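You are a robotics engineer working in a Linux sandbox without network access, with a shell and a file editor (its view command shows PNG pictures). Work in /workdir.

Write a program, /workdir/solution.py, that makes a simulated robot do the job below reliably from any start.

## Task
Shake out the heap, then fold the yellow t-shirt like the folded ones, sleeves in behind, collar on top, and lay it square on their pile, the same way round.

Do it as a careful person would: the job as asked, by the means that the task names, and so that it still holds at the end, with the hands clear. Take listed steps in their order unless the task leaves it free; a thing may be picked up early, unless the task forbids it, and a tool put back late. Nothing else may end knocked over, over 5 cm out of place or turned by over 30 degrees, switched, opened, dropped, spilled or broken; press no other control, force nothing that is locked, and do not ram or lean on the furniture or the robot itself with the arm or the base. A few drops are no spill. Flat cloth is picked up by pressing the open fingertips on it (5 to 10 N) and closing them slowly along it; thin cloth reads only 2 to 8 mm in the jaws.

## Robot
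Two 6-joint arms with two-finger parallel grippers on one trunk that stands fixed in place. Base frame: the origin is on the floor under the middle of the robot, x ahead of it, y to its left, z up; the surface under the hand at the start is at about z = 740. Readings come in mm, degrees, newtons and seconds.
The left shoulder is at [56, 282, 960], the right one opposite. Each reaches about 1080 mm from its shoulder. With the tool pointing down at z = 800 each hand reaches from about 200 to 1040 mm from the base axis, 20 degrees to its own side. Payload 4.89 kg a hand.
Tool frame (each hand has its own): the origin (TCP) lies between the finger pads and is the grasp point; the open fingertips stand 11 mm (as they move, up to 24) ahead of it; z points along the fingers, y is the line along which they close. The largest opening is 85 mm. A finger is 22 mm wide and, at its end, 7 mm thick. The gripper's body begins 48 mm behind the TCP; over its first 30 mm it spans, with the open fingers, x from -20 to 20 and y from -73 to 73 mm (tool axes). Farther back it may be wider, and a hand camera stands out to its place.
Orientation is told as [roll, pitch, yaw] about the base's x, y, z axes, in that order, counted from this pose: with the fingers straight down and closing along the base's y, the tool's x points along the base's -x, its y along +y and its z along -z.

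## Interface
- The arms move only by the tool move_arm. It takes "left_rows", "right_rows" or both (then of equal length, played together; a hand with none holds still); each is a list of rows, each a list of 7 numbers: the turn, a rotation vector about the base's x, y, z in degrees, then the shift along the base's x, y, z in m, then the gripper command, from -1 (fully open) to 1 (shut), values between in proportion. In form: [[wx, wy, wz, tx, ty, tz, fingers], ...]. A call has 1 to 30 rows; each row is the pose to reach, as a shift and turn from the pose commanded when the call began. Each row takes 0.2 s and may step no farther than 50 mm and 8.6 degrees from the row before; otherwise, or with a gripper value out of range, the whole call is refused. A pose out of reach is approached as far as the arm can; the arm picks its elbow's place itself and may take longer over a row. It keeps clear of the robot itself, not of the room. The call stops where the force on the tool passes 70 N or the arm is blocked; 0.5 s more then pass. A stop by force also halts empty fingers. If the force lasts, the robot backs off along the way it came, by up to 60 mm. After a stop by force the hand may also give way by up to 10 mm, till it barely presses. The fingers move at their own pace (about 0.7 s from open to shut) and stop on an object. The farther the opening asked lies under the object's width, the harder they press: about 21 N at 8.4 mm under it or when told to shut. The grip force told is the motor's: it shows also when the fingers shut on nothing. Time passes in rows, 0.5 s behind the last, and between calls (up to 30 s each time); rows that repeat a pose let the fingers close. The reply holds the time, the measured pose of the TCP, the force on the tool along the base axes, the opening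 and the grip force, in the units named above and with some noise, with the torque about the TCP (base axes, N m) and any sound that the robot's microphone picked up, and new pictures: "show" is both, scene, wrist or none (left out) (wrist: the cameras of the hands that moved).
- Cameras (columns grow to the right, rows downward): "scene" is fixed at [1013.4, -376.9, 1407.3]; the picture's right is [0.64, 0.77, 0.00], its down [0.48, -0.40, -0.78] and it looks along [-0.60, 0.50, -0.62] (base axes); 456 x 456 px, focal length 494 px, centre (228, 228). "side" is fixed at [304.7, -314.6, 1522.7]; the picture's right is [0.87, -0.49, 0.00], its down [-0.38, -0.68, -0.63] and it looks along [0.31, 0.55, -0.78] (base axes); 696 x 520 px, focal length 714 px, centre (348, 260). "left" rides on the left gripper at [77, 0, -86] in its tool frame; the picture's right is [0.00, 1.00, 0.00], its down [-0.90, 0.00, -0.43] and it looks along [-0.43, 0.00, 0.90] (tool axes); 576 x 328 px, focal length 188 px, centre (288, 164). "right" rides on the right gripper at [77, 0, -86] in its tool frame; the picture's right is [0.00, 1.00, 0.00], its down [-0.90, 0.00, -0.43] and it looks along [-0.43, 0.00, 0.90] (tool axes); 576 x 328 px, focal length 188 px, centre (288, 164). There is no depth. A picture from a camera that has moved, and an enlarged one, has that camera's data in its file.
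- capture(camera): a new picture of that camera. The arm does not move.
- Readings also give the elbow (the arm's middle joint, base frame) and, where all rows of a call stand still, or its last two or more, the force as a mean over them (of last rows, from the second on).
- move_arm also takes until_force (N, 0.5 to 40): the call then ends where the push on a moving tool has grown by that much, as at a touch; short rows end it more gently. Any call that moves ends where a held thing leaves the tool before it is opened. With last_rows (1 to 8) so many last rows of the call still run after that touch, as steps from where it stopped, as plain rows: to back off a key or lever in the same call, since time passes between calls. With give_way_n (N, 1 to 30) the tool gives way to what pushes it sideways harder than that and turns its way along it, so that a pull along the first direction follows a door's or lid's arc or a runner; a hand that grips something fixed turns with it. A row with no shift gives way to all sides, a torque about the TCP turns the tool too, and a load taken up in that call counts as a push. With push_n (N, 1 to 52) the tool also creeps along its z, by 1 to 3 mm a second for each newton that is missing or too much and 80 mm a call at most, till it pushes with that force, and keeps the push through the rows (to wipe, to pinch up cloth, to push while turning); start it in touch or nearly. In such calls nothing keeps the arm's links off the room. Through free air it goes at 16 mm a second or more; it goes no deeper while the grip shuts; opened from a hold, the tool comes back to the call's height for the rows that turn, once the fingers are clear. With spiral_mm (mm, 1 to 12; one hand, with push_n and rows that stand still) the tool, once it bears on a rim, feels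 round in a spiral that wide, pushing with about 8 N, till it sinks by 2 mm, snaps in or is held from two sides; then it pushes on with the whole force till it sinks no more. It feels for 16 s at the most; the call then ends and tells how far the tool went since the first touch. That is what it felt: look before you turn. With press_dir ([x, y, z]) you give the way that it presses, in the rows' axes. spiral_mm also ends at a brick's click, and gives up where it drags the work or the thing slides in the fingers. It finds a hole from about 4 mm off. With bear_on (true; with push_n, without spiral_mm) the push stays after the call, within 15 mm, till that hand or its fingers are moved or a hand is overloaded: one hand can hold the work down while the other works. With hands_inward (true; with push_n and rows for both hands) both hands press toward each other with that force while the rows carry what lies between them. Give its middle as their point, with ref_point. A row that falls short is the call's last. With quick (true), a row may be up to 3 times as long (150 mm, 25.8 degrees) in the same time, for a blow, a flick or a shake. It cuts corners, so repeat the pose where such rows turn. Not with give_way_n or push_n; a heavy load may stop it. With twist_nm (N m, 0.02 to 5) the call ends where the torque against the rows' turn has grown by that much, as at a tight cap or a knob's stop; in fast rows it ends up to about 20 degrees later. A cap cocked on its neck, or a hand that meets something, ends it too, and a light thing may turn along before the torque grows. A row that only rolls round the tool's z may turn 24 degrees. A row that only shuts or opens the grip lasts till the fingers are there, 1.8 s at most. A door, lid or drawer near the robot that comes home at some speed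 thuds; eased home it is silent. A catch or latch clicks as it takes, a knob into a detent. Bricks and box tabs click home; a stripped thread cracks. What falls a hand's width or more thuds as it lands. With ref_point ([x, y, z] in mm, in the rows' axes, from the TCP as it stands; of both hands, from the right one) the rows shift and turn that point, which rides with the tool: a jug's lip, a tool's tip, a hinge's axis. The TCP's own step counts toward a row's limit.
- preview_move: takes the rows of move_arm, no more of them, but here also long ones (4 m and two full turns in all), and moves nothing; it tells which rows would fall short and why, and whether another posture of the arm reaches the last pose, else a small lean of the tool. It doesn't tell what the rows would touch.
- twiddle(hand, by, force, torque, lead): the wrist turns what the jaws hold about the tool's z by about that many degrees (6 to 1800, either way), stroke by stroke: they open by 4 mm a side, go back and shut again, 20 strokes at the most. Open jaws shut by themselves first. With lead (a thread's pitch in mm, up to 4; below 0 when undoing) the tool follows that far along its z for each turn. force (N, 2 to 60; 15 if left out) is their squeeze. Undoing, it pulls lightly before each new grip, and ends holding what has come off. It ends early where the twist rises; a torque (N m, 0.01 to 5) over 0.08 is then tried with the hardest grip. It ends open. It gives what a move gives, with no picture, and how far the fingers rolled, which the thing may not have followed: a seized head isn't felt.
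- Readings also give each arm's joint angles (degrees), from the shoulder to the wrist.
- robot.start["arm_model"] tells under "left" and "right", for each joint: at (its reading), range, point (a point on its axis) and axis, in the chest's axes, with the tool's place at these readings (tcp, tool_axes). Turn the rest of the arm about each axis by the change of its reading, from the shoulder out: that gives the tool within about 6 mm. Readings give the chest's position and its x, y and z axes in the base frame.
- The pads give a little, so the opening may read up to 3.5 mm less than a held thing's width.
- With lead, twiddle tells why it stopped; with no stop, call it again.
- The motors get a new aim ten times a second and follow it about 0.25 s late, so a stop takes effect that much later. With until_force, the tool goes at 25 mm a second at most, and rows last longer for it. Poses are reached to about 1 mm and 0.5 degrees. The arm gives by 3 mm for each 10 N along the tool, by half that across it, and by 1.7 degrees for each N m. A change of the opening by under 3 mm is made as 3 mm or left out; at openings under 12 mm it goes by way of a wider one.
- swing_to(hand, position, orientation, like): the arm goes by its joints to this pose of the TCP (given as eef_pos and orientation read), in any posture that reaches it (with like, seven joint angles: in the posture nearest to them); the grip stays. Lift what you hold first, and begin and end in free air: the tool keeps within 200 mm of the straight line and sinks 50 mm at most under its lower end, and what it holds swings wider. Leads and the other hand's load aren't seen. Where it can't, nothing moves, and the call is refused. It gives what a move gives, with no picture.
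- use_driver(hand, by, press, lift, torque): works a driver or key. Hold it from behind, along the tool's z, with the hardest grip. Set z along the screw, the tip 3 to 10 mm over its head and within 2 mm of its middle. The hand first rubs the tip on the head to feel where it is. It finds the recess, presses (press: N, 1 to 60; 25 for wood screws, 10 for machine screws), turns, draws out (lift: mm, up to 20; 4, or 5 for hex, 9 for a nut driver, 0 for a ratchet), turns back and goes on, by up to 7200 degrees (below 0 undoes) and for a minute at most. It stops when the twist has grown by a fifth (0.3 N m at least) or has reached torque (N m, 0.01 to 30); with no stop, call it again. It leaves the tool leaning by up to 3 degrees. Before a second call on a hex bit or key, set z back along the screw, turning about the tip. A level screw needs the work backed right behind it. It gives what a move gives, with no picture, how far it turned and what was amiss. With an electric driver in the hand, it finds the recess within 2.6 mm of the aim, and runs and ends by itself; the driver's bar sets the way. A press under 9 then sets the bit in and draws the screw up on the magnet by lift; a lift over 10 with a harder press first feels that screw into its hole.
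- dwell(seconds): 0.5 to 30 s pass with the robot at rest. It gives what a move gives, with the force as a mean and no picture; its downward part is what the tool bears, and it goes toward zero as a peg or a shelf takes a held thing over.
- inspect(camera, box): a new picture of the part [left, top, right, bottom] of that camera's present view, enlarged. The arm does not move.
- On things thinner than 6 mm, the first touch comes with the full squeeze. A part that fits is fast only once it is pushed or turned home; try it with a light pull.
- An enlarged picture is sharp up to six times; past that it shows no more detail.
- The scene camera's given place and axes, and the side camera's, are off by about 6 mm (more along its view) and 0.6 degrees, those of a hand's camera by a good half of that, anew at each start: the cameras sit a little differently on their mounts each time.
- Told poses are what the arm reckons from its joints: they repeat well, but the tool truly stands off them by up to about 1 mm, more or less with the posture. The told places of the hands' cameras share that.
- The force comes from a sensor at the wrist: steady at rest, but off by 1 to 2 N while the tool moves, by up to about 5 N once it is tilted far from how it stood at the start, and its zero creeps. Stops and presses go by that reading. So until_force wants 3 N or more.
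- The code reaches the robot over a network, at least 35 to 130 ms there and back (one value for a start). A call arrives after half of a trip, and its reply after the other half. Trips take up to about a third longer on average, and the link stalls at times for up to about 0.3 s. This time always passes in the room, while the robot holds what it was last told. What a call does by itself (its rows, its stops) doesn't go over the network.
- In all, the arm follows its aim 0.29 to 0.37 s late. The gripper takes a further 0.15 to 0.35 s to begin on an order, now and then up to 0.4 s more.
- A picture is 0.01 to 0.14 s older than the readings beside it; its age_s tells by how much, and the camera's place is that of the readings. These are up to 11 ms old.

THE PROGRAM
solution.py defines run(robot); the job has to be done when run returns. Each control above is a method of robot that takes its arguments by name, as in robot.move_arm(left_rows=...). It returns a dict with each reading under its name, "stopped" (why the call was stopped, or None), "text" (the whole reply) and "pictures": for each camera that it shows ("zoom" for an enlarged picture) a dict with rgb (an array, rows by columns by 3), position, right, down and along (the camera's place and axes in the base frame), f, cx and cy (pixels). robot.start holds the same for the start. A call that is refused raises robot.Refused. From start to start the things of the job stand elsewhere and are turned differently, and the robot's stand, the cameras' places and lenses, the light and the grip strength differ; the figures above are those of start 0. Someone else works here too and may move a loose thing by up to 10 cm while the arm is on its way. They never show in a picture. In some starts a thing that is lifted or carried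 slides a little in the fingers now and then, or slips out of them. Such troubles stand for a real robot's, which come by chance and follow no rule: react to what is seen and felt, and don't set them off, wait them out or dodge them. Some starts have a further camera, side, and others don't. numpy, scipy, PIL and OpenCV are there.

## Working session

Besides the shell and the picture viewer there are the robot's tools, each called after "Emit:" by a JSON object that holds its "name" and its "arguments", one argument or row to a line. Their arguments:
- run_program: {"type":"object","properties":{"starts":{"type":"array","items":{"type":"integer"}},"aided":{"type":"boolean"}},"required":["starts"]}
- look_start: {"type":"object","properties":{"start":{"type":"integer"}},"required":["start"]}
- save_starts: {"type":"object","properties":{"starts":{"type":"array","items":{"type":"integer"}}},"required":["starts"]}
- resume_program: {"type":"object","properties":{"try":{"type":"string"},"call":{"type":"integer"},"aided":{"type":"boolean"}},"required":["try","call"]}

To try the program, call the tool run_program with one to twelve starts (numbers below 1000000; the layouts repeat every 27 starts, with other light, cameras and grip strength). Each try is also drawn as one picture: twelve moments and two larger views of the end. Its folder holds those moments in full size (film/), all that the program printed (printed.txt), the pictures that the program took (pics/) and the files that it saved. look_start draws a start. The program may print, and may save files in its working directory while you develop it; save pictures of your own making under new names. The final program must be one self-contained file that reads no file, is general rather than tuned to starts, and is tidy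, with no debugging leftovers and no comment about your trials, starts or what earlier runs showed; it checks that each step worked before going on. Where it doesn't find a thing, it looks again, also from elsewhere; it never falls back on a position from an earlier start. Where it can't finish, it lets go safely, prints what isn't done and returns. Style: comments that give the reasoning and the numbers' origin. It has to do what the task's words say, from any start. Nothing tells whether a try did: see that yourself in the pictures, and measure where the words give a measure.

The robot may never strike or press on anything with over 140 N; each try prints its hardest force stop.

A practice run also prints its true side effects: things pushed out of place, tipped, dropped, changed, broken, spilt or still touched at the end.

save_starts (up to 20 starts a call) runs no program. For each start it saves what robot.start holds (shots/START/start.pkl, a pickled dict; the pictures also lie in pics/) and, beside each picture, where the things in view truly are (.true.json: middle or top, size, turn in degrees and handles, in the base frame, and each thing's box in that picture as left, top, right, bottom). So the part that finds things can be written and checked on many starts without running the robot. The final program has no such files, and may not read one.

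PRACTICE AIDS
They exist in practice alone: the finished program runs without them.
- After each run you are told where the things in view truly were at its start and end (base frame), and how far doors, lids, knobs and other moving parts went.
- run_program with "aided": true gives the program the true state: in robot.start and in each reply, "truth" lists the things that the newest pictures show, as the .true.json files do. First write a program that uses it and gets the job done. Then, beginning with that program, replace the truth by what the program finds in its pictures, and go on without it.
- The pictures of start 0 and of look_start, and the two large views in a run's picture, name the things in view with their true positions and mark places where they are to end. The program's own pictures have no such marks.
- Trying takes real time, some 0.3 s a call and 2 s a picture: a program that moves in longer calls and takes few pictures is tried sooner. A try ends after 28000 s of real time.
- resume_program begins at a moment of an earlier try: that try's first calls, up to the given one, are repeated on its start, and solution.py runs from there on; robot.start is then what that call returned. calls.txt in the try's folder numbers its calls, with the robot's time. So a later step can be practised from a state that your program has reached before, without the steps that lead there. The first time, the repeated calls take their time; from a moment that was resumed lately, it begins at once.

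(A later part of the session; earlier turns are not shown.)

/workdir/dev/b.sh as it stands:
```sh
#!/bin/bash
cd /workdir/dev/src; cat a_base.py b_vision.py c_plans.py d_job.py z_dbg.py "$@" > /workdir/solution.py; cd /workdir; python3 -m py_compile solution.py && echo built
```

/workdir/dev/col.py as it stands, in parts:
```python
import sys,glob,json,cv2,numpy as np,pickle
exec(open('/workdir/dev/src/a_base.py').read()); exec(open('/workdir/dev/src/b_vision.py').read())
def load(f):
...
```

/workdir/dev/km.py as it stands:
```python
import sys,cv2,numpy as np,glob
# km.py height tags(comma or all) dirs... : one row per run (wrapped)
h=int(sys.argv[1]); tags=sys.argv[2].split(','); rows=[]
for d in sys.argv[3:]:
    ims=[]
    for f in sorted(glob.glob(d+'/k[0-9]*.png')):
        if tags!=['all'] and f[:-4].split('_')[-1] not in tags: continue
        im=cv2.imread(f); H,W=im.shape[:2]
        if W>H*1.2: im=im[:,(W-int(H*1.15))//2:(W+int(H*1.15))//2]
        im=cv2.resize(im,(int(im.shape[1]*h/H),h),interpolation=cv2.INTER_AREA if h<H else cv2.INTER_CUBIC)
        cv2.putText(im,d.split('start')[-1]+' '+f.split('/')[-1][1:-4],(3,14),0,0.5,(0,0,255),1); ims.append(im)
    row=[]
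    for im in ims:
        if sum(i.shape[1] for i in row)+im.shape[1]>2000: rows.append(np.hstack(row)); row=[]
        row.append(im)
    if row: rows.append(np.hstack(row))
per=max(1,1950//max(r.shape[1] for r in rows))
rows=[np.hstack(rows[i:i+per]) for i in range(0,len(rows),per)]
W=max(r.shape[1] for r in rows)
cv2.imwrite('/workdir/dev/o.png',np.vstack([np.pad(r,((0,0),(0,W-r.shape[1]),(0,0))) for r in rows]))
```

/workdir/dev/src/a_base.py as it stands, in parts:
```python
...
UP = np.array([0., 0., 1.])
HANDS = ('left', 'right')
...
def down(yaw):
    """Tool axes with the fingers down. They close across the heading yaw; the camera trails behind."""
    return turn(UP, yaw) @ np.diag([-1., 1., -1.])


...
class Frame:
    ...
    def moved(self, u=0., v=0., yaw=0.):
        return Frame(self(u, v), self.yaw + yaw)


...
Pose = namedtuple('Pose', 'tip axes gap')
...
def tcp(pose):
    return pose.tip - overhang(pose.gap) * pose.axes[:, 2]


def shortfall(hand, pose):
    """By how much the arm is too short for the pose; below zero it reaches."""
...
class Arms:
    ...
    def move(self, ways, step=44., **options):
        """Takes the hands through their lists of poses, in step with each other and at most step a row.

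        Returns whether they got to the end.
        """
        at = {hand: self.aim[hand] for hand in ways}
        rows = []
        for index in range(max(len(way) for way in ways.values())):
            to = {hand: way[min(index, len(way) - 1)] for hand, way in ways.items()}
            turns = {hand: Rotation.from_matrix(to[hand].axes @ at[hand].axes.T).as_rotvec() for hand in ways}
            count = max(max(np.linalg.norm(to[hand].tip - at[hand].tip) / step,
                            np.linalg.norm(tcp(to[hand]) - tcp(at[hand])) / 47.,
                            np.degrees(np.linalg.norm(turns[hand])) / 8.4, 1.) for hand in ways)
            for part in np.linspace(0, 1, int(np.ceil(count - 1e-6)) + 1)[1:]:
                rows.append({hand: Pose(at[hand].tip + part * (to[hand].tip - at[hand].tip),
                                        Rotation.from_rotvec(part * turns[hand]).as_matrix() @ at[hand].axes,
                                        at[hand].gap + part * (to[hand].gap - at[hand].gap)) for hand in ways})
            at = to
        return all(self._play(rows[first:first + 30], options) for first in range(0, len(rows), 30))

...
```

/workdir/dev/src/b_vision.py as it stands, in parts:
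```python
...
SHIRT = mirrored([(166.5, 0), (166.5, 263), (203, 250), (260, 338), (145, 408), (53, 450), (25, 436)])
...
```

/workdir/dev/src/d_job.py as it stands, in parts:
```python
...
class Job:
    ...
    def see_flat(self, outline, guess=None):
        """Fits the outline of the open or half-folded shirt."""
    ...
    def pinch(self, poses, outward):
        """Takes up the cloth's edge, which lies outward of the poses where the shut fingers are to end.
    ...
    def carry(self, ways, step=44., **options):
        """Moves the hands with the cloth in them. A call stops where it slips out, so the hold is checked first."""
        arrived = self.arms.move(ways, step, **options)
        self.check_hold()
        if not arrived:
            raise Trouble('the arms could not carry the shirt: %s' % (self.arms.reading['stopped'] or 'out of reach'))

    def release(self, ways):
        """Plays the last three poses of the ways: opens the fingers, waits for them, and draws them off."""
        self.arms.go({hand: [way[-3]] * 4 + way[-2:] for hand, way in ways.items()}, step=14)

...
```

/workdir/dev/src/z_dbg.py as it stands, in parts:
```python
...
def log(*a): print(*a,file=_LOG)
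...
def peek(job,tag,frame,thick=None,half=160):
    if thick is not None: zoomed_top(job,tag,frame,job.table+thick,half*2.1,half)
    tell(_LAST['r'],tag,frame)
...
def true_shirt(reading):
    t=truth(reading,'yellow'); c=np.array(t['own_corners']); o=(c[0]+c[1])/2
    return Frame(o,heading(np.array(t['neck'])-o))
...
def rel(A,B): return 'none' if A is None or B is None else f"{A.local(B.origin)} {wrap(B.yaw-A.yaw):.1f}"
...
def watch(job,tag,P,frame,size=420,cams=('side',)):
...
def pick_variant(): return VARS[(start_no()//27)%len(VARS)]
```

Emit:
{"name": "run_program", "arguments": {
  "starts": [41,42,56,78,70,18,25,23,7,19,21,10],
  "aided": true
}}

```text
start 41: the program ran to its end; ended at 172 s after 81 calls; force stops 0; side effects: none; picture: runs/029_start41/film.png
truly, at the start (base frame, mm): yellow t-shirt middle [605.0, -57.0, 742.0], its own corners (two of the hem, then the upper outer ends) [[586.0, -342.0, 742.0], [329.0, -130.0, 742.0], [484.0, 192.0, 743.0], [873.0, -130.0, 743.0]], the middle of its top edge [734.0, 99.0, 742.0], 100% lying open; folded green t-shirt middle [798.0, -428.0, 771.0], turned -25.0 degrees; folded blue t-shirt middle [808.0, -420.0, 750.0], turned -28.0 degrees
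truly, at the end (base frame, mm): yellow t-shirt middle [800.0, -417.0, 796.0], its own corners (two of the hem, then the upper outer ends) [[786.0, -321.0, 787.0], [853.0, -365.0, 786.0], [783.0, -354.0, 800.0], [853.0, -387.0, 792.0]], the middle of its top edge [859.0, -310.0, 773.0], 29% lying open; folded green t-shirt middle [799.0, -414.0, 771.0], turned -27.0 degrees; folded blue t-shirt middle [809.0, -407.0, 750.0], turned -28.0 degrees

start 42: the program ran to its end; ended at 180 s after 83 calls; force stops 0; side effects: none; picture: runs/029_start42/film.png
truly, at the start (base frame, mm): yellow t-shirt middle [658.0, -86.0, 742.0], its own corners (two of the hem, then the upper outer ends) [[608.0, -367.0, 742.0], [376.0, -129.0, 742.0], [564.0, 175.0, 743.0], [916.0, -187.0, 743.0]], the middle of its top edge [803.0, 55.0, 742.0], 100% lying open; folded green t-shirt middle [856.0, -486.0, 771.0], turned -36.0 degrees; folded blue t-shirt middle [865.0, -476.0, 750.0], turned -38.0 degrees
truly, at the end (base frame, mm): yellow t-shirt middle [860.0, -484.0, 797.0], its own corners (two of the hem, then the upper outer ends) [[862.0, -391.0, 786.0], [944.0, -462.0, 788.0], [883.0, -421.0, 798.0], [917.0, -477.0, 798.0]], the middle of its top edge [932.0, -384.0, 775.0], 29% lying open; folded green t-shirt middle [856.0, -476.0, 771.0], turned -38.0 degrees; folded blue t-shirt middle [865.0, -468.0, 750.0], turned -38.0 degrees

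start 56: the program ran to its end; ended at 173 s after 81 calls; force stops 0; side effects: none; picture: runs/029_start56/film.png
truly, at the start (base frame, mm): yellow t-shirt middle [574.0, -29.0, 742.0], its own corners (two of the hem, then the upper outer ends) [[562.0, -314.0, 742.0], [300.0, -109.0, 742.0], [446.0, 217.0, 743.0], [843.0, -94.0, 743.0]], the middle of its top edge [699.0, 131.0, 742.0], 100% lying open; folded green t-shirt middle [793.0, -417.0, 771.0], turned -30.0 degrees; folded blue t-shirt middle [801.0, -407.0, 750.0], turned -33.0 degrees
truly, at the end (base frame, mm): yellow t-shirt middle [792.0, -411.0, 796.0], its own corners (two of the hem, then the upper outer ends) [[779.0, -305.0, 786.0], [848.0, -366.0, 786.0], [788.0, -343.0, 798.0], [855.0, -396.0, 794.0]], the middle of its top edge [864.0, -314.0, 774.0], 29% lying open; folded green t-shirt middle [791.0, -410.0, 771.0], turned -32.0 degrees; folded blue t-shirt middle [799.0, -399.0, 750.0], turned -33.0 degrees

start 78: the program ran to its end; ended at 172 s after 83 calls; force stops 0; side effects: none; picture: runs/029_start78/film.png
truly, at the start (base frame, mm): yellow t-shirt middle [612.0, -58.0, 742.0], its own corners (two of the hem, then the upper outer ends) [[575.0, -341.0, 742.0], [332.0, -113.0, 742.0], [507.0, 199.0, 743.0], [875.0, -147.0, 743.0]], the middle of its top edge [751.0, 90.0, 742.0], 100% lying open; folded green t-shirt middle [807.0, -431.0, 771.0], turned -22.0 degrees; folded blue t-shirt middle [818.0, -425.0, 750.0], turned -24.0 degrees
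truly, at the end (base frame, mm): yellow t-shirt middle [809.0, -435.0, 796.0], its own corners (two of the hem, then the upper outer ends) [[790.0, -338.0, 787.0], [865.0, -389.0, 788.0], [788.0, -367.0, 798.0], [867.0, -404.0, 794.0]], the middle of its top edge [862.0, -319.0, 781.0], 29% lying open; folded green t-shirt middle [810.0, -423.0, 771.0], turned -22.0 degrees; folded blue t-shirt middle [819.0, -414.0, 750.0], turned -24.0 degrees

start 70: the program ran to its end; ended at 170 s after 81 calls; force stops 0; side effects: none; picture: runs/029_start70/film.png
truly, at the start (base frame, mm): yellow t-shirt middle [650.0, -88.0, 742.0], its own corners (two of the hem, then the upper outer ends) [[585.0, -366.0, 742.0], [366.0, -115.0, 742.0], [570.0, 178.0, 743.0], [902.0, -202.0, 743.0]], the middle of its top edge [802.0, 46.0, 742.0], 100% lying open; folded green t-shirt middle [880.0, -488.0, 771.0], turned -46.0 degrees; folded blue t-shirt middle [895.0, -488.0, 750.0], turned -49.0 degrees
truly, at the end (base frame, mm): yellow t-shirt middle [870.0, -489.0, 796.0], its own corners (two of the hem, then the upper outer ends) [[886.0, -387.0, 783.0], [941.0, -467.0, 786.0], [873.0, -415.0, 811.0], [944.0, -492.0, 793.0]], the middle of its top edge [965.0, -409.0, 776.0], 28% lying open; folded green t-shirt middle [874.0, -486.0, 771.0], turned -48.0 degrees; folded blue t-shirt middle [887.0, -486.0, 750.0], turned -48.0 degrees

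start 18: the program ran to its end; ended at 179 s after 85 calls; force stops 0; side effects: none; picture: runs/029_start18/film.png
truly, at the start (base frame, mm): yellow t-shirt middle [620.0, -117.0, 742.0], its own corners (two of the hem, then the upper outer ends) [[561.0, -396.0, 742.0], [336.0, -150.0, 742.0], [535.0, 146.0, 743.0], [874.0, -227.0, 743.0]], the middle of its top edge [770.0, 19.0, 742.0], 100% lying open; folded green t-shirt middle [876.0, -505.0, 771.0], turned -35.0 degrees; folded blue t-shirt middle [886.0, -495.0, 750.0], turned -38.0 degrees
truly, at the end (base frame, mm): yellow t-shirt middle [877.0, -495.0, 796.0], its own corners (two of the hem, then the upper outer ends) [[872.0, -408.0, 784.0], [938.0, -466.0, 784.0], [878.0, -421.0, 801.0], [940.0, -478.0, 791.0]], the middle of its top edge [961.0, -401.0, 773.0], 29% lying open; folded green t-shirt middle [880.0, -490.0, 771.0], turned -38.0 degrees; folded blue t-shirt middle [889.0, -481.0, 750.0], turned -38.0 degrees

start 25: the program ran to its end; ended at 169 s after 81 calls; force stops 0; side effects: none; picture: runs/029_start25/film.png
truly, at the start (base frame, mm): yellow t-shirt middle [622.0, -55.0, 742.0], its own corners (two of the hem, then the upper outer ends) [[586.0, -338.0, 742.0], [342.0, -111.0, 742.0], [516.0, 201.0, 743.0], [885.0, -143.0, 743.0]], the middle of its top edge [760.0, 93.0, 742.0], 100% lying open; folded green t-shirt middle [855.0, -397.0, 771.0], turned -68.0 degrees; folded blue t-shirt middle [863.0, -398.0, 750.0], turned -70.0 degrees
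truly, at the end (base frame, mm): yellow t-shirt middle [831.0, -405.0, 797.0], its own corners (two of the hem, then the upper outer ends) [[891.0, -329.0, 788.0], [898.0, -414.0, 786.0], [864.0, -336.0, 804.0], [887.0, -430.0, 795.0]], the middle of its top edge [947.0, -366.0, 772.0], 28% lying open; folded green t-shirt middle [833.0, -403.0, 771.0], turned -69.0 degrees; folded blue t-shirt middle [842.0, -404.0, 750.0], turned -70.0 degrees

start 23: the program ran to its end; ended at 173 s after 83 calls; force stops 0; side effects: none; picture: runs/029_start23/film.png
truly, at the start (base frame, mm): yellow t-shirt middle [635.0, -120.0, 742.0], its own corners (two of the hem, then the upper outer ends) [[574.0, -399.0, 742.0], [351.0, -151.0, 742.0], [551.0, 144.0, 743.0], [889.0, -230.0, 743.0]], the middle of its top edge [785.0, 16.0, 742.0], 100% lying open
truly, at the end (base frame, mm): yellow t-shirt middle [879.0, -491.0, 795.0], its own corners (two of the hem, then the upper outer ends) [[882.0, -404.0, 787.0], [946.0, -452.0, 787.0], [883.0, -420.0, 801.0], [941.0, -477.0, 796.0]], the middle of its top edge [950.0, -390.0, 770.0], 29% lying open; folded green t-shirt middle [879.0, -487.0, 771.0], turned -35.0 degrees; folded blue t-shirt middle [887.0, -477.0, 750.0], turned -35.0 degrees

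start 7: the program ran to its end; ended at 144 s after 72 calls; force stops 0; side effects: none; picture: runs/029_start7/film.png
truly, at the start (base frame, mm): yellow t-shirt middle [627.0, -6.0, 742.0], its own corners (two of the hem, then the upper outer ends) [[588.0, -289.0, 742.0], [347.0, -59.0, 742.0], [524.0, 251.0, 743.0], [889.0, -98.0, 743.0]], the middle of its top edge [767.0, 140.0, 742.0], 100% lying open; folded green t-shirt middle [777.0, -338.0, 771.0], turned -44.0 degrees; folded blue t-shirt middle [791.0, -336.0, 750.0], turned -47.0 degrees
truly, at the end (base frame, mm): yellow t-shirt middle [765.0, -339.0, 796.0], its own corners (two of the hem, then the upper outer ends) [[777.0, -248.0, 787.0], [839.0, -318.0, 786.0], [778.0, -271.0, 805.0], [829.0, -332.0, 791.0]], the middle of its top edge [855.0, -248.0, 778.0], 29% lying open; folded green t-shirt middle [777.0, -338.0, 771.0], turned -44.0 degrees; folded blue t-shirt middle [791.0, -336.0, 750.0], turned -47.0 degrees

start 19: the program ran to its end; ended at 175 s after 81 calls; force stops 0; side effects: none; picture: runs/029_start19/film.png
truly, at the start (base frame, mm): yellow t-shirt middle [608.0, 2.0, 742.0], its own corners (two of the hem, then the upper outer ends) [[530.0, -273.0, 742.0], [323.0, -12.0, 742.0], [541.0, 270.0, 743.0], [855.0, -125.0, 743.0]], the middle of its top edge [767.0, 128.0, 742.0], 100% lying open; folded green t-shirt middle [786.0, -419.0, 771.0], turned -56.0 degrees; folded blue t-shirt middle [801.0, -423.0, 750.0], turned -59.0 degrees
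truly, at the end (base frame, mm): yellow t-shirt middle [774.0, -427.0, 795.0], its own corners (two of the hem, then the upper outer ends) [[804.0, -330.0, 786.0], [860.0, -424.0, 785.0], [799.0, -360.0, 804.0], [843.0, -443.0, 797.0]], the middle of its top edge [884.0, -368.0, 775.0], 29% lying open; folded green t-shirt middle [777.0, -422.0, 771.0], turned -57.0 degrees; folded blue t-shirt middle [791.0, -425.0, 750.0], turned -59.0 degrees

start 21: the program ran to its end; ended at 151 s after 72 calls; force stops 0; side effects: none; picture: runs/029_start21/film.png
truly, at the start (base frame, mm): yellow t-shirt middle [550.0, -62.0, 742.0], its own corners (two of the hem, then the upper outer ends) [[510.0, -345.0, 742.0], [270.0, -114.0, 742.0], [447.0, 195.0, 743.0], [812.0, -154.0, 743.0]], the middle of its top edge [690.0, 84.0, 742.0], 100% lying open; folded green t-shirt middle [767.0, -416.0, 771.0], turned -52.0 degrees; folded blue t-shirt middle [784.0, -421.0, 750.0], turned -54.0 degrees
truly, at the end (base frame, mm): yellow t-shirt middle [760.0, -421.0, 797.0], its own corners (two of the hem, then the upper outer ends) [[798.0, -334.0, 790.0], [839.0, -422.0, 793.0], [764.0, -347.0, 813.0], [826.0, -435.0, 799.0]], the middle of its top edge [860.0, -347.0, 781.0], 28% lying open; folded green t-shirt middle [767.0, -416.0, 771.0], turned -52.0 degrees; folded blue t-shirt middle [784.0, -421.0, 750.0], turned -54.0 degrees

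start 10: the program ran to its end; ended at 171 s after 81 calls; force stops 0; side effects: none; picture: runs/029_start10/film.png
truly, at the start (base frame, mm): yellow t-shirt middle [611.0, 7.0, 742.0], its own corners (two of the hem, then the upper outer ends) [[583.0, -277.0, 742.0], [333.0, -57.0, 742.0], [497.0, 260.0, 743.0], [876.0, -73.0, 743.0]], the middle of its top edge [745.0, 160.0, 742.0], 100% lying open; folded green t-shirt middle [831.0, -405.0, 771.0], turned -33.0 degrees; folded blue t-shirt middle [840.0, -395.0, 750.0], turned -35.0 degrees
truly, at the end (base frame, mm): yellow t-shirt middle [824.0, -405.0, 795.0], its own corners (two of the hem, then the upper outer ends) [[831.0, -322.0, 784.0], [891.0, -369.0, 783.0], [816.0, -337.0, 806.0], [892.0, -383.0, 789.0]], the middle of its top edge [904.0, -308.0, 773.0], 29% lying open; folded green t-shirt middle [829.0, -401.0, 771.0], turned -35.0 degrees; folded blue t-shirt middle [837.0, -390.0, 750.0], turned -35.0 degrees
```

```bash
cd /workdir; cat > dev/sum.sh <<'E'
#!/bin/bash
# end-state summary
for d in "$@"; do echo "$(basename $d | sed 's/.*start//') $(grep '# shape' $d/log.txt | tail -1 | sed 's/.*length/L/') | $(grep ' W ' $d/log.txt | tail -1 | cut -c6-)"; done
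E
chmod +x dev/sum.sh; dev/sum.sh runs/029*; grep -h "# touch\|# press\|# pile top" runs/029*/log.txt | awk '{printf "%s ", $NF} NR%3==0{printf "| "}'; echo; grep -h "# depth" runs/029*/log.txt | awk '{printf "%d ", $NF} NR%6==0{printf "| "}'; echo;  grep -h "# near" runs/029*/log.txt | awk '{printf "%d ", $NF}'
cat > dev/last.py <<'E'
import sys,cv2,numpy as np,glob
# last.py size cols dirs : the last k picture of each run
h=int(sys.argv[1]); n=int(sys.argv[2]); ims=[]
for d in sys.argv[3:]:
    f=sorted(glob.glob(d+'/k[0-9]*.png'))[-1]; im=cv2.resize(cv2.imread(f),(h,h),interpolation=cv2.INTER_AREA)
    cv2.putText(im,d.split('start')[-1]+' '+f.split('/')[-1][4:-4],(3,14),0,0.5,(0,0,255),1); ims.append(im)
while len(ims)%n: ims.append(np.zeros_like(ims[0]))
cv2.imwrite('/workdir/dev/o.png',np.vstack([np.hstack(ims[i:i+n]) for i in range(0,len(ims),n)]))
E
python3 dev/last.py 400 4 runs/029*
```

```text
10 L=236.55 widths=[177.2 199.7] bulge=3.31) | home hem [-44, 71, 784] [32, 64, 783] slv [-49, 51, 806] [40, 52, 789] neck [10, 122, 773] top 815.0 box [-82, 120] [-84, -100] [72, -105] [91, 115] pile [-3.8  3.5] -2.9 blue [-2.8 17.1] -2.9
18 L=236.31 widths=[173.2 198.6] bulge=6.20) | home hem [-58, 77, 784] [29, 68, 784] slv [-46, 70, 801] [38, 59, 791] neck [11, 134, 773] top 823.0 box [-80, 135] [-86, -82] [72, -100] [99, 119] pile [-4.6 14.7] -3.1 blue [-2.3 27.3] -3.1
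19 L=238.47 widths=[173. 207.] bulge=1.84) | home hem [-63, 66, 786] [46, 59, 785] slv [-42, 45, 804] [52, 34, 797] neck [13, 111, 775] top 817.0 box [-85, -106] [74, -121] [103, 94] [-69, 111] pile [-3.  -8.1] -1.6 blue [7.5 1.7] -3.6
21 L=239.15 widths=[169.4 192.4] bulge=4.44) | pile hem [-44, 77, 790] [50, 53, 793] slv [-56, 42, 813] [52, 34, 799] neck [5, 116, 781] top 821.0 box [-82, -99] [78, -109] [93, 101] [-85, 114] pile [-0.2  0.7] -1.3 blue [14.4 10.7] -3.3
23 L=234.27 widths=[176.6 193. ] bulge=3.30) | home hem [-46, 84, 787] [33, 76, 787] slv [-37, 70, 801] [42, 53, 796] neck [4, 131, 770] top 816.0 box [-87, 132] [-89, -87] [77, -92] [94, 124] pile [-5.2 11.4] -3.2 blue [-3.7 24.1] -3.2
25 L=231.84 widths=[175.5 194.1] bulge=2.28) | home hem [-47, 59, 788] [33, 31, 786] slv [-52, 31, 804] [44, 15, 795] neck [9, 95, 772] top 818.0 box [-82, -119] [79, -131] [88, 94] [-91, 86] pile [ -2.8 -24. ] -2.5 blue [  1.7 -16.1] -3.5
41 L=233.25 widths=[174.6 197.8] bulge=3.54) | home hem [-55, 92, 787] [24, 80, 786] slv [-44, 61, 800] [33, 60, 792] neck [7, 132, 773] top 819.0 box [-84, 134] [-86, -84] [76, -93] [96, 119] pile [-4.6 12.8] -2.5 blue [ 1.6 23.3] -3.5
42 L=234.08 widths=[173.9 205. ] bulge=2.17) | home hem [-50, 82, 786] [58, 69, 788] slv [-15, 69, 798] [44, 42, 798] neck [4, 127, 775] top 820.0 box [-88, 125] [-84, -88] [75, -101] [104, 114] pile [-6.5  8.1] -3.5 blue [-3.7 19.8] -3.5
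56 L=234.81 widths=[173.6 206.4] bulge=1.10) | home hem [-68, 90, 786] [22, 72, 786] slv [-41, 62, 798] [43, 49, 794] neck [11, 125, 774] top 818.0 box [-90, 119] [-86, -89] [71, -104] [101, 114] pile [-5.2  5.2] -2.3 blue [-3.7 18.8] -3.3
7 L=243.78 widths=[168.8 204.2] bulge=5.51) | pile hem [-61, 65, 787] [32, 57, 786] slv [-44, 49, 805] [35, 40, 791] neck [-5, 119, 778] top 820.0 box [-96, 111] [-78, -111] [73, -112] [84, 110] pile [1.2 0.2] -0.2 blue [ 9.9 11.3] -3.2
70 L=232.43 widths=[171.9 193.1] bulge=2.33) | home hem [-67, 75, 783] [29, 58, 786] slv [-56, 46, 811] [49, 43, 793] neck [4, 116, 776] top 820.0 box [-85, -101] [70, -110] [86, 110] [-87, 113] pile [-4.7 -2.7] -2.6 blue [4.4 6.5] -2.6
78 L=244.68 widths=[177.6 196.6] bulge=2.42) | home hem [-50, 82, 787] [38, 61, 788] slv [-41, 54, 798] [46, 48, 794] neck [11, 126, 781] top 817.0 box [-89, 114] [-76, -97] [82, -102] [102, 114] pile [-0.8  9.9] -1.1 blue [ 4.4 21.5] -3.1
742.87 742.47 780.27 | 743.07 742.77 780.77 | 743.07 742.67 780.47 | 742.97 742.57 780.57 | 743.17 742.87 780.37 | 743.47 743.07 780.77 | 742.57 742.27 779.57 | 743.47 743.17 779.87 | 743.37 743.07 780.07 | 743.27 742.87 780.97 | 743.27 742.87 781.07 | 743.17 742.87 780.57 | 
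34 40 34 39 34 31 | 34 39 34 38 34 34 | 34 38 34 38 32 34 | 34 38 34 38 37 39 | 33 38 34 37 34 33 | 34 39 34 38 34 36 | 33 38 34 38 34 37 | 34 38 33 37 33 38 | 33 38 34 38 34 36 | 33 39 34 38 33 35 | 33 38 34 37 34 35 | 33 37 34 38 36 37 | 
110 0 210 0 25 0 5 220 0 90 0 155 0 185 0 115 0 0 145 0 185 0 
```

View /workdir/dev/o.png

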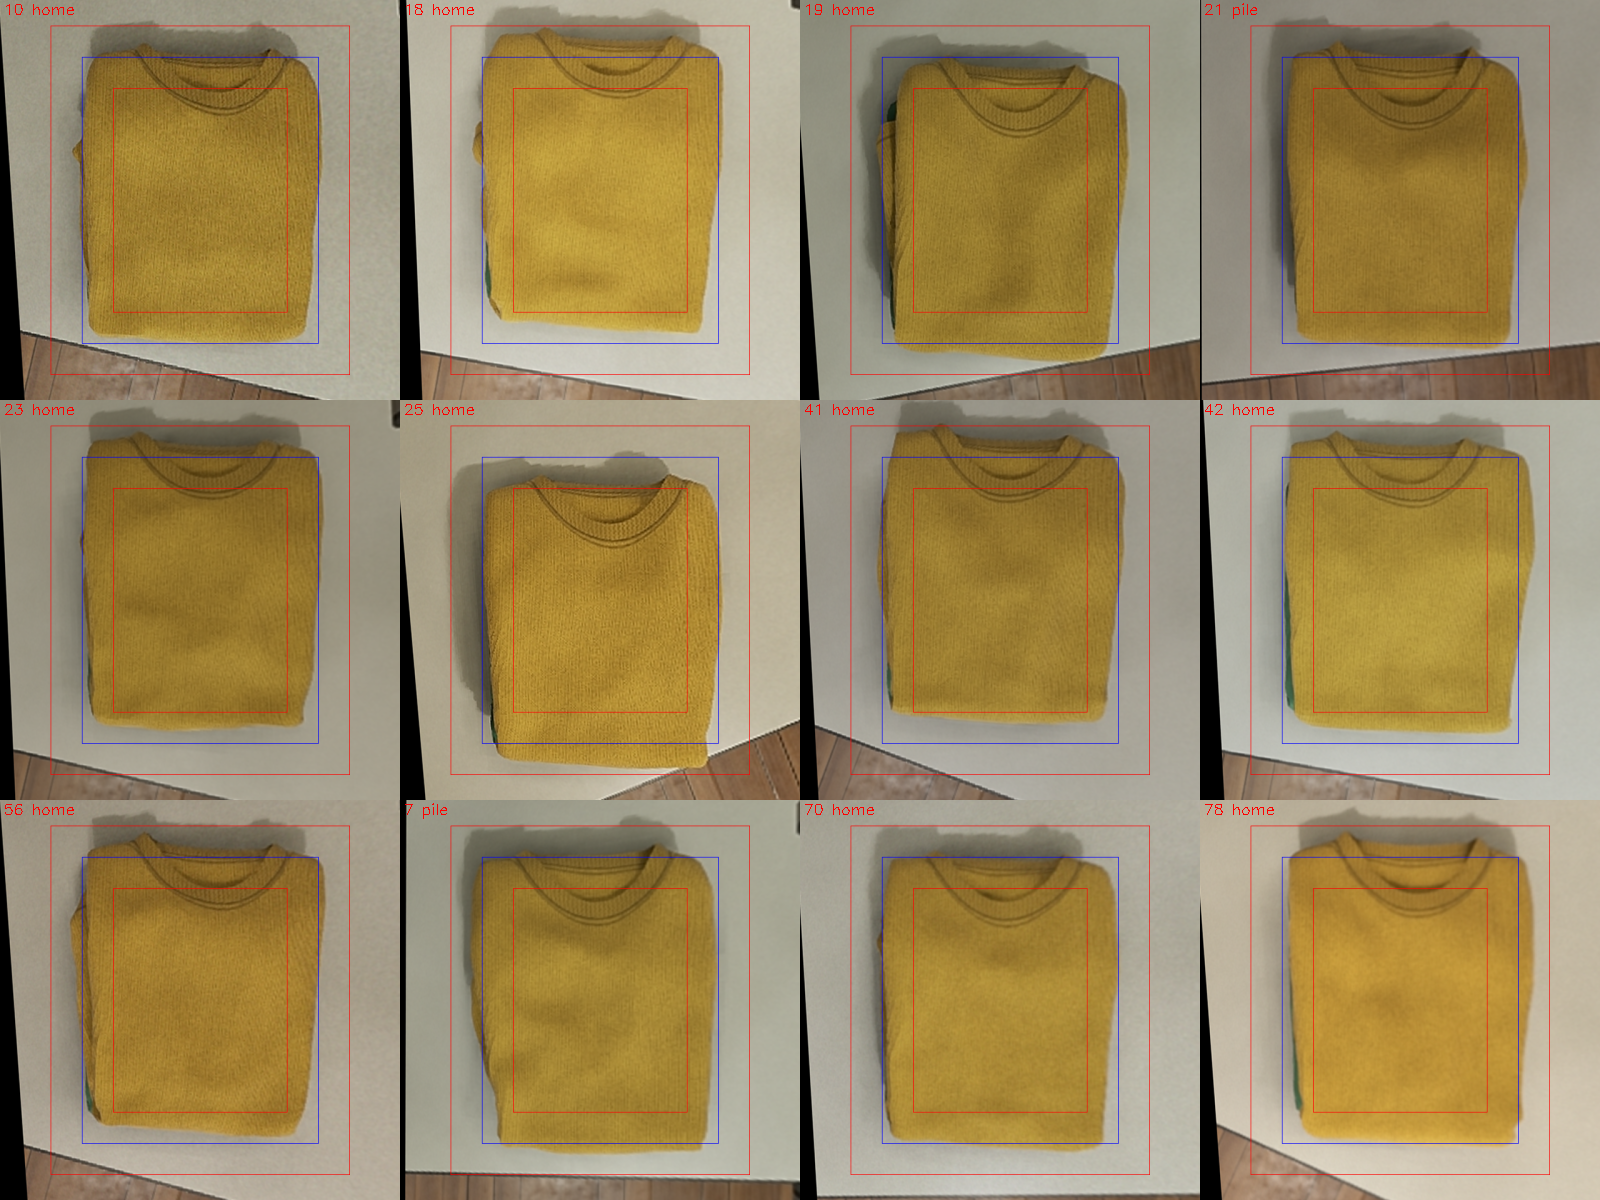

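```bash
cd /workdir; cat > dev/rel.py <<'E'
import sys,re,numpy as np
# positions relative to the true green shirt, after laying and at home
for d in sys.argv[1:]:
    out=d.split('start')[-1].rjust(6)
    for l in open(d+'/log.txt'):
        m=re.match(r'\s+W (pile|home) ',l)
        if not m or 'pile none' in l: continue
        a,b=l.split(' box '); box,rest=b.split(' pile ')
        P=np.array(re.findall(r'-?\d+\.?\d*',rest.split('blue')[0]),float); c,s=np.cos(np.radians(P[2])),np.sin(np.radians(P[2]))
        R=lambda p:np.array([(p[0]-P[0])*c+(p[1]-P[1])*s,-(p[0]-P[0])*s+(p[1]-P[1])*c])
        pts=[np.array(eval(x),float) for x in re.findall(r'\[.*?\]',a)]
        B=np.array([R(eval(x)) for x in re.findall(r'\[.*?\]',box)])
        near=B[B[:,1]<0]; far=B[B[:,1]>0]
        f=lambda x:'%4d'%round(x)
        out+=f" | {m.group(1)} neck{f(R(pts[4])[0])}{f(R(pts[4])[1])} z{pts[4][2]:.0f} hem{f(R(pts[0])[0])}{f(R(pts[1])[0])} near{f(near[:,0].min())}{f(near[:,0].max())} v{f(near[:,1].min())}{f(near[:,1].max())} far{f(far[:,0].min())}{f(far[:,0].max())} top {a.split('top')[1].strip()[:3]}"
    print(out)
E
python3 dev/rel.py runs/029*; python3 dev/km.py 250 sleeves,bundle,pile,home runs/029_start{10,18,19,56,42,21}
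```

```text
    10 | pile neck   5 118 z773 hem -46  30 near -76  79 v-108-104 far -87  86 top 815 | home neck   8 119 z773 hem -44  33 near -75  81 v-107-105 far -84  89 top 815
    18 | pile neck   6 120 z773 hem -60  27 near -80  79 v-112-102 far -86  94 top 823 | home neck   9 120 z773 hem -57  31 near -76  83 v-110-101 far -82  98 top 823
    19 | pile neck  11 119 z776 hem -65  45 near -80  79 v-108-100 far -72 100 top 817 | home neck  13 120 z775 hem -62  47 near -79  80 v-111-100 far -69 103 top 817
    21 | pile neck   3 115 z781 hem -46  49 near -80  81 v-108-102 far -87  91 top 821
    23 | pile neck   0 121 z770 hem -47  32 near -80  85 v-103 -98 far -91  92 top 816 | home neck   3 120 z770 hem -45  35 near -78  88 v-103 -99 far -88  93 top 816
    25 | pile neck   0 119 z773 hem -55  28 near -79  84 v-103-100 far -99  80 top 818 | home neck   7 119 z772 hem -48  33 near -75  86 v-103 -98 far -93  86 top 818
    41 | pile neck   0 119 z774 hem -58  22 near -76  84 v-102-100 far -89  91 top 819 | home neck   6 120 z773 hem -54  26 near -77  85 v-102-100 far -85  96 top 819
    42 | pile neck  -1 120 z775 hem -53  56 near -75  84 v-104-100 far -92  98 top 820 | home neck   3 119 z775 hem -48  61 near -71  88 v-104-101 far -88 104 top 820
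    56 | pile neck   9 120 z775 hem -67  23 near -77  81 v-105 -99 far -91  98 top 818 | home neck  11 120 z774 hem -66  24 near -77  81 v-106 -97 far -89 102 top 818
     7 | pile neck  -7 119 z778 hem -62  31 near -79  72 v-112-111 far -98  82 top 820
    70 | pile neck   0 118 z777 hem -69  27 near -77  81 v-103-100 far -91  81 top 820 | home neck   3 119 z776 hem -66  31 near -76  79 v-104-102 far -87  85 top 820
    78 | pile neck   3 118 z779 hem -57  32 near -78  80 v-107-106 far -97  94 top 817 | home neck  10 116 z781 hem -51  38 near -73  85 v-110-108 far -90 101 top 817
```

View /workdir/dev/o.png

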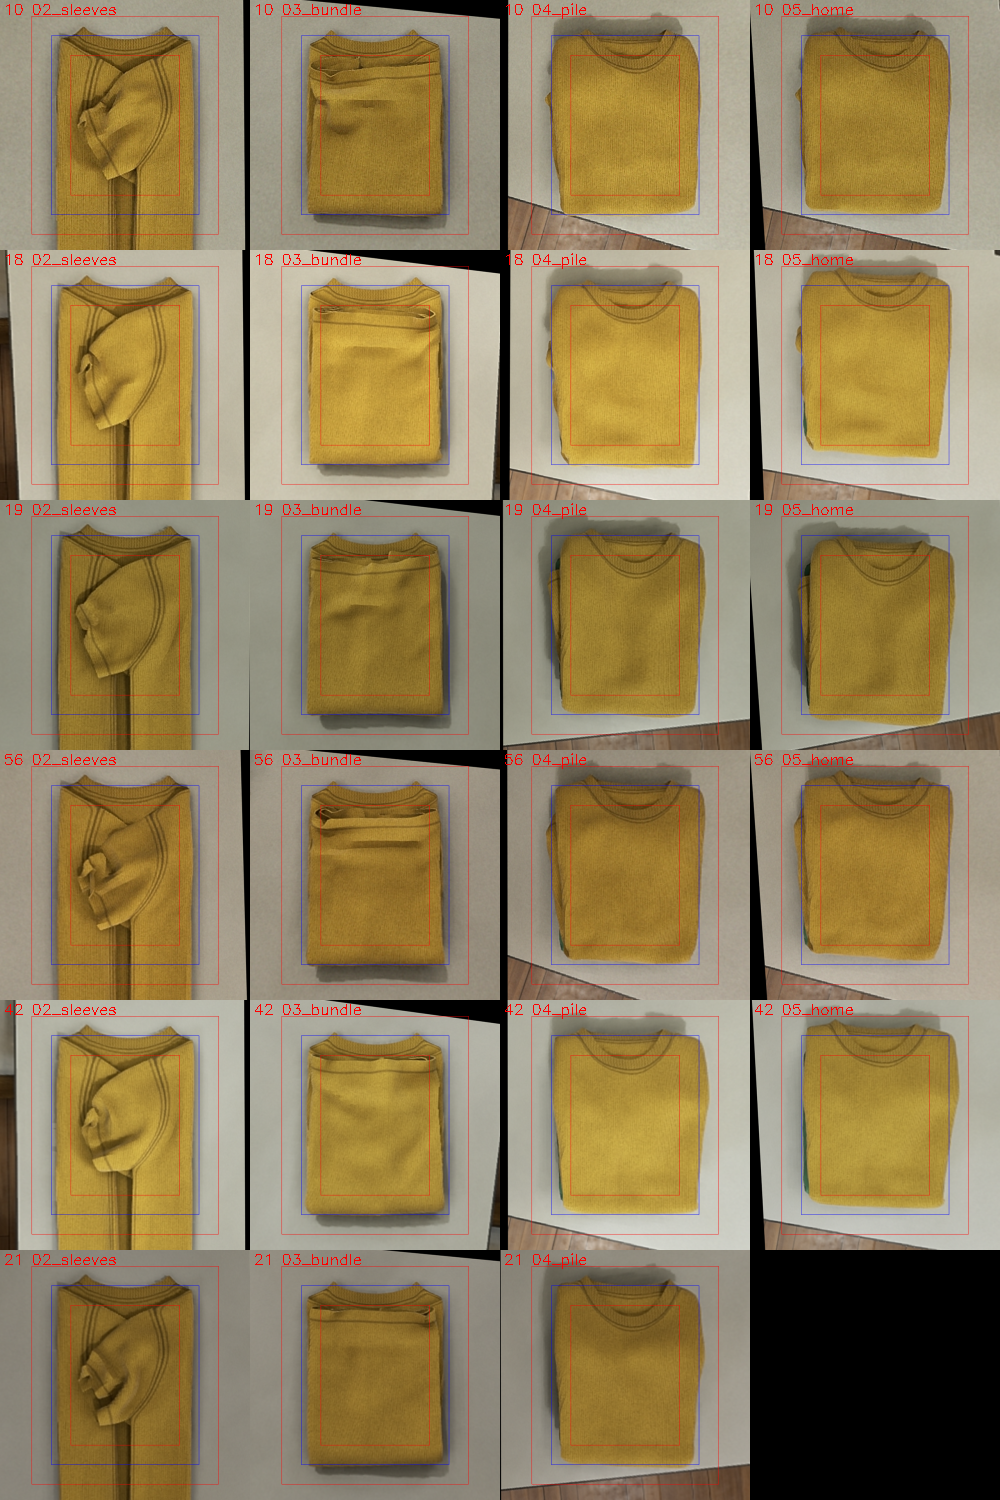

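```bash
cd /workdir; ls runs/029_start19/film; python3 -c "
import cv2,glob
for f in sorted(glob.glob('runs/029_start19/film/*'))[-3:]+['runs/029_start19/film.png']: print(f,cv2.imread(f).shape)"
```

```text
00_0s.png
01_11s.png
02_28s.png
03_41s.png
04_52s.png
05_64s.png
06_85s.png
07_101s.png
08_119s.png
09_138s.png
10_156s.png
11_175s.png
runs/029_start19/film/09_138s.png (400, 640, 3)
runs/029_start19/film/10_156s.png (400, 640, 3)
runs/029_start19/film/11_175s.png (400, 640, 3)
runs/029_start19/film.png (1000, 1280, 3)
```

View /workdir/runs/029_start19/film.png

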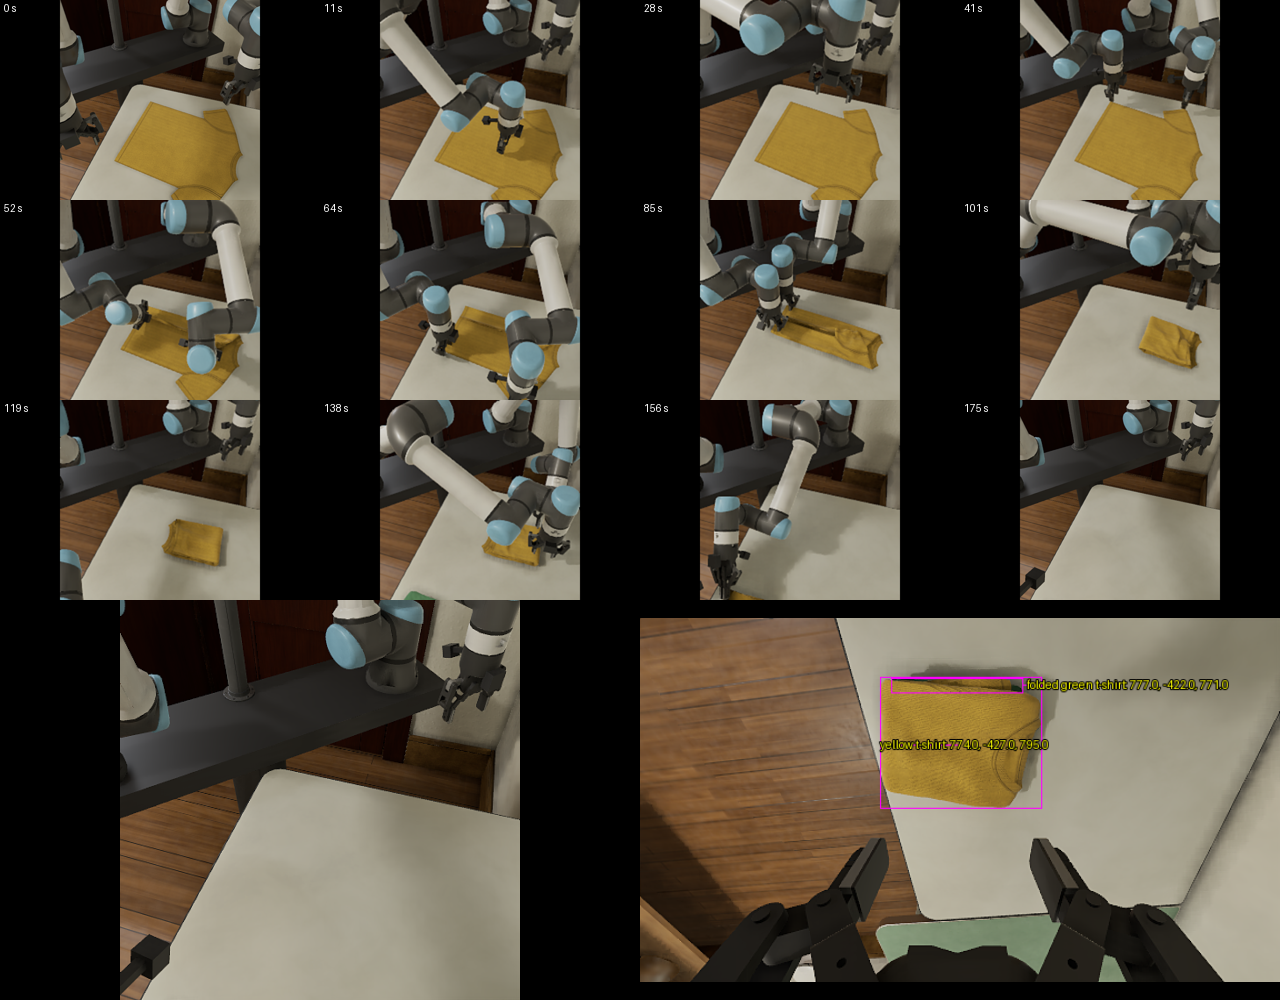

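```bash
cd /workdir; python3 - <<'E'
p='dev/src/a_base.py'; s=open(p).read()
s=s.replace("np.linalg.norm(tcp(to[hand]) - tcp(at[hand])) / 47.,","np.linalg.norm(tcp(to[hand]) - tcp(at[hand])) / max(step, 47.),")
open(p,'w').write(s)
E
cat > dev/src/t10.py <<'E'
VARS=[dict(m='S',su=150),dict(m='S',su=190),dict(m='S',su=115),dict(m='S',su=170,bow=25),dict(m='H',h=230),dict(m='H',h=330)]
def main(robot):
    self=Job(robot); V=pick_variant(); arms=self.arms
    S=self.see_flat(SHIRT,true_shirt(robot.start)).frame; T=740.
    side={'left':-1,'right':1}; ax=down(S.yaw-90)
    if V['m']=='S':
        su=V['su']; v0=np.interp(su,[53,145,260],[450,408,338])-36
        P=lambda v,z,du=0:{h:Pose(S(side[h]*(su+du),v,T+z),ax,0.) for h in HANDS}
        out=S.v; hang=v0+10
        up=[P(v0-(v0-20)*(1-np.cos(a)),3+(hang+50)*np.sin(a)**1.3) for a in np.linspace(0,np.pi/2,14)]
        fl=[P(20+dv,hang+53+dz) for dv,dz in [(45,45),(45,45),(-15,-15),(-15,-15)]*2+[(0,0)]*6]
        bow=V.get('bow',10)
        dn=[P(5+(v0-5)*t+bow*np.sin(np.pi*t),(hang-8)*(1-t)+6*t+bow*np.sin(np.pi*t)) for t in np.linspace(0,1,12)]
        dn=[P(0,hang+15)]+dn
    else:
        su=135; v0=32; h=V['h']
        P=lambda v,z,du=0:{h:Pose(S(side[h]*(su+du),v,T+z),ax,0.) for h in HANDS}
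        out=-S.v
        up=[P(v0+0.7*h*(1-np.cos(a)),3+h*np.sin(a)) for a in np.linspace(0,np.pi/2,10)]
        fl=[P(v0+0.7*h+dv,h+3+dz) for dv,dz in [(10,30),(10,30),(0,-60),(0,-60)]*2+[(0,0)]*4]
        dn=up[::-1][:-1]+[P(v0-8,6)]
    W=lambda L:{h:[p[h] for p in L] for h in HANDS}
    log('sf',[max(shortfall(h,p[h]) for p in up+fl+dn) for h in HANDS])
    self.pinch(up[0],out)
    self.carry(W(up[1:])); watch(self,'up',S(0,150,T+250),S,800,('scene',))
    self.carry(W(fl),step=140,quick=True); watch(self,'shaken',S(0,150,T+250),S,800,('scene',))
    self.carry(W(dn[:7]),step=35); watch(self,'mid',S(0,250,T+100),S,800,('scene',))
    self.carry(W(dn[7:]),step=35)
    self.release({h:[dn[-1][h]._replace(gap=26.,tip=dn[-1][h].tip+by) for by in (0.,30*out+10*UP,40*out+60*UP)] for h in HANDS})
    fit=self.see_flat(SHIRT,S); log('moved',rel(S,fit.frame)); peek(self,'flat',S.moved(v=225),2,300)
E
dev/b.sh t10.py
```

```text
built
```

Emit:
{"name": "run_program", "arguments": {
  "starts": [26,53,80,107,134,161],
  "aided": true
}}

```text
start 26: the program ran to its end; ended at 34 s after 20 calls; force stops 0; side effects: none; picture: runs/030_start26/film.png
truly, at the start (base frame, mm): yellow t-shirt middle [588.0, 11.0, 742.0], its own corners (two of the hem, then the upper outer ends) [[549.0, -272.0, 742.0], [307.0, -43.0, 742.0], [484.0, 268.0, 743.0], [850.0, -80.0, 743.0]], the middle of its top edge [727.0, 158.0, 742.0], 100% lying open; folded green t-shirt middle [786.0, -349.0, 771.0], turned -42.0 degrees; folded blue t-shirt middle [799.0, -344.0, 750.0], turned -44.0 degrees
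truly, at the end (base frame, mm): yellow t-shirt middle [588.0, 7.0, 744.0], its own corners (two of the hem, then the upper outer ends) [[564.0, -256.0, 742.0], [319.0, -58.0, 742.0], [482.0, 258.0, 742.0], [798.0, -52.0, 743.0]], the middle of its top edge [718.0, 145.0, 742.0], 98% lying open

start 53: the program ran to its end; ended at 34 s after 20 calls; force stops 0; side effects: none; picture: runs/030_start53/film.png
truly, at the start (base frame, mm): yellow t-shirt middle [588.0, 11.0, 742.0], its own corners (two of the hem, then the upper outer ends) [[549.0, -272.0, 742.0], [307.0, -43.0, 742.0], [484.0, 268.0, 743.0], [850.0, -80.0, 743.0]], the middle of its top edge [727.0, 158.0, 742.0], 100% lying open; folded green t-shirt middle [786.0, -349.0, 771.0], turned -42.0 degrees; folded blue t-shirt middle [799.0, -344.0, 750.0], turned -44.0 degrees
truly, at the end (base frame, mm): yellow t-shirt middle [583.0, 5.0, 745.0], its own corners (two of the hem, then the upper outer ends) [[550.0, -267.0, 742.0], [315.0, -42.0, 742.0], [486.0, 262.0, 747.0], [846.0, -77.0, 746.0]], the middle of its top edge [669.0, 106.0, 742.0], 94% lying open

start 80: the program ran to its end; ended at 36 s after 20 calls; force stops 0; side effects: none; picture: runs/030_start80/film.png
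truly, at the start (base frame, mm): yellow t-shirt middle [588.0, 11.0, 742.0], its own corners (two of the hem, then the upper outer ends) [[549.0, -272.0, 742.0], [307.0, -43.0, 742.0], [484.0, 268.0, 743.0], [850.0, -80.0, 743.0]], the middle of its top edge [727.0, 158.0, 742.0], 100% lying open; folded green t-shirt middle [786.0, -349.0, 771.0], turned -42.0 degrees; folded blue t-shirt middle [799.0, -344.0, 750.0], turned -44.0 degrees
truly, at the end (base frame, mm): yellow t-shirt middle [585.0, 3.0, 745.0], its own corners (two of the hem, then the upper outer ends) [[540.0, -268.0, 749.0], [323.0, -61.0, 742.0], [474.0, 227.0, 741.0], [798.0, -42.0, 741.0]], the middle of its top edge [719.0, 147.0, 742.0], 93% lying open

start 107: the program ran to its end; ended at 36 s after 20 calls; force stops 0; side effects: none; picture: runs/030_start107/film.png
truly, at the start (base frame, mm): yellow t-shirt middle [588.0, 11.0, 742.0], its own corners (two of the hem, then the upper outer ends) [[549.0, -272.0, 742.0], [307.0, -43.0, 742.0], [484.0, 268.0, 743.0], [850.0, -80.0, 743.0]], the middle of its top edge [727.0, 158.0, 742.0], 100% lying open; folded green t-shirt middle [786.0, -349.0, 771.0], turned -42.0 degrees; folded blue t-shirt middle [799.0, -344.0, 750.0], turned -44.0 degrees
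truly, at the end (base frame, mm): yellow t-shirt middle [584.0, 6.0, 743.0], its own corners (two of the hem, then the upper outer ends) [[544.0, -271.0, 742.0], [315.0, -51.0, 742.0], [484.0, 260.0, 747.0], [842.0, -80.0, 750.0]], the middle of its top edge [716.0, 146.0, 742.0], 100% lying open

start 134: the program ran to its end; ended at 28 s after 20 calls; force stops 0; side effects: none; picture: runs/030_start134/film.png
truly, at the start (base frame, mm): yellow t-shirt middle [588.0, 11.0, 742.0], its own corners (two of the hem, then the upper outer ends) [[549.0, -272.0, 742.0], [307.0, -43.0, 742.0], [484.0, 268.0, 743.0], [850.0, -80.0, 743.0]], the middle of its top edge [727.0, 158.0, 742.0], 100% lying open; folded green t-shirt middle [786.0, -349.0, 771.0], turned -42.0 degrees; folded blue t-shirt middle [799.0, -344.0, 750.0], turned -44.0 degrees
truly, at the end (base frame, mm): yellow t-shirt middle [569.0, -9.0, 743.0], its own corners (two of the hem, then the upper outer ends) [[538.0, -269.0, 748.0], [317.0, -54.0, 744.0], [465.0, 245.0, 742.0], [829.0, -99.0, 741.0]], the middle of its top edge [706.0, 136.0, 742.0], 99% lying open

start 161: the program ran to its end; ended at 36 s after 22 calls; force stops 0; side effects: none; picture: runs/030_start161/film.png
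truly, at the start (base frame, mm): yellow t-shirt middle [588.0, 11.0, 742.0], its own corners (two of the hem, then the upper outer ends) [[549.0, -272.0, 742.0], [307.0, -43.0, 742.0], [484.0, 268.0, 743.0], [850.0, -80.0, 743.0]], the middle of its top edge [727.0, 158.0, 742.0], 100% lying open; folded green t-shirt middle [786.0, -349.0, 771.0], turned -42.0 degrees; folded blue t-shirt middle [799.0, -344.0, 750.0], turned -44.0 degrees
truly, at the end (base frame, mm): yellow t-shirt middle [535.0, -56.0, 745.0], its own corners (two of the hem, then the upper outer ends) [[502.0, -294.0, 752.0], [305.0, -73.0, 744.0], [458.0, 145.0, 741.0], [727.0, -115.0, 741.0]], the middle of its top edge [674.0, 75.0, 742.0], 85% lying open
```

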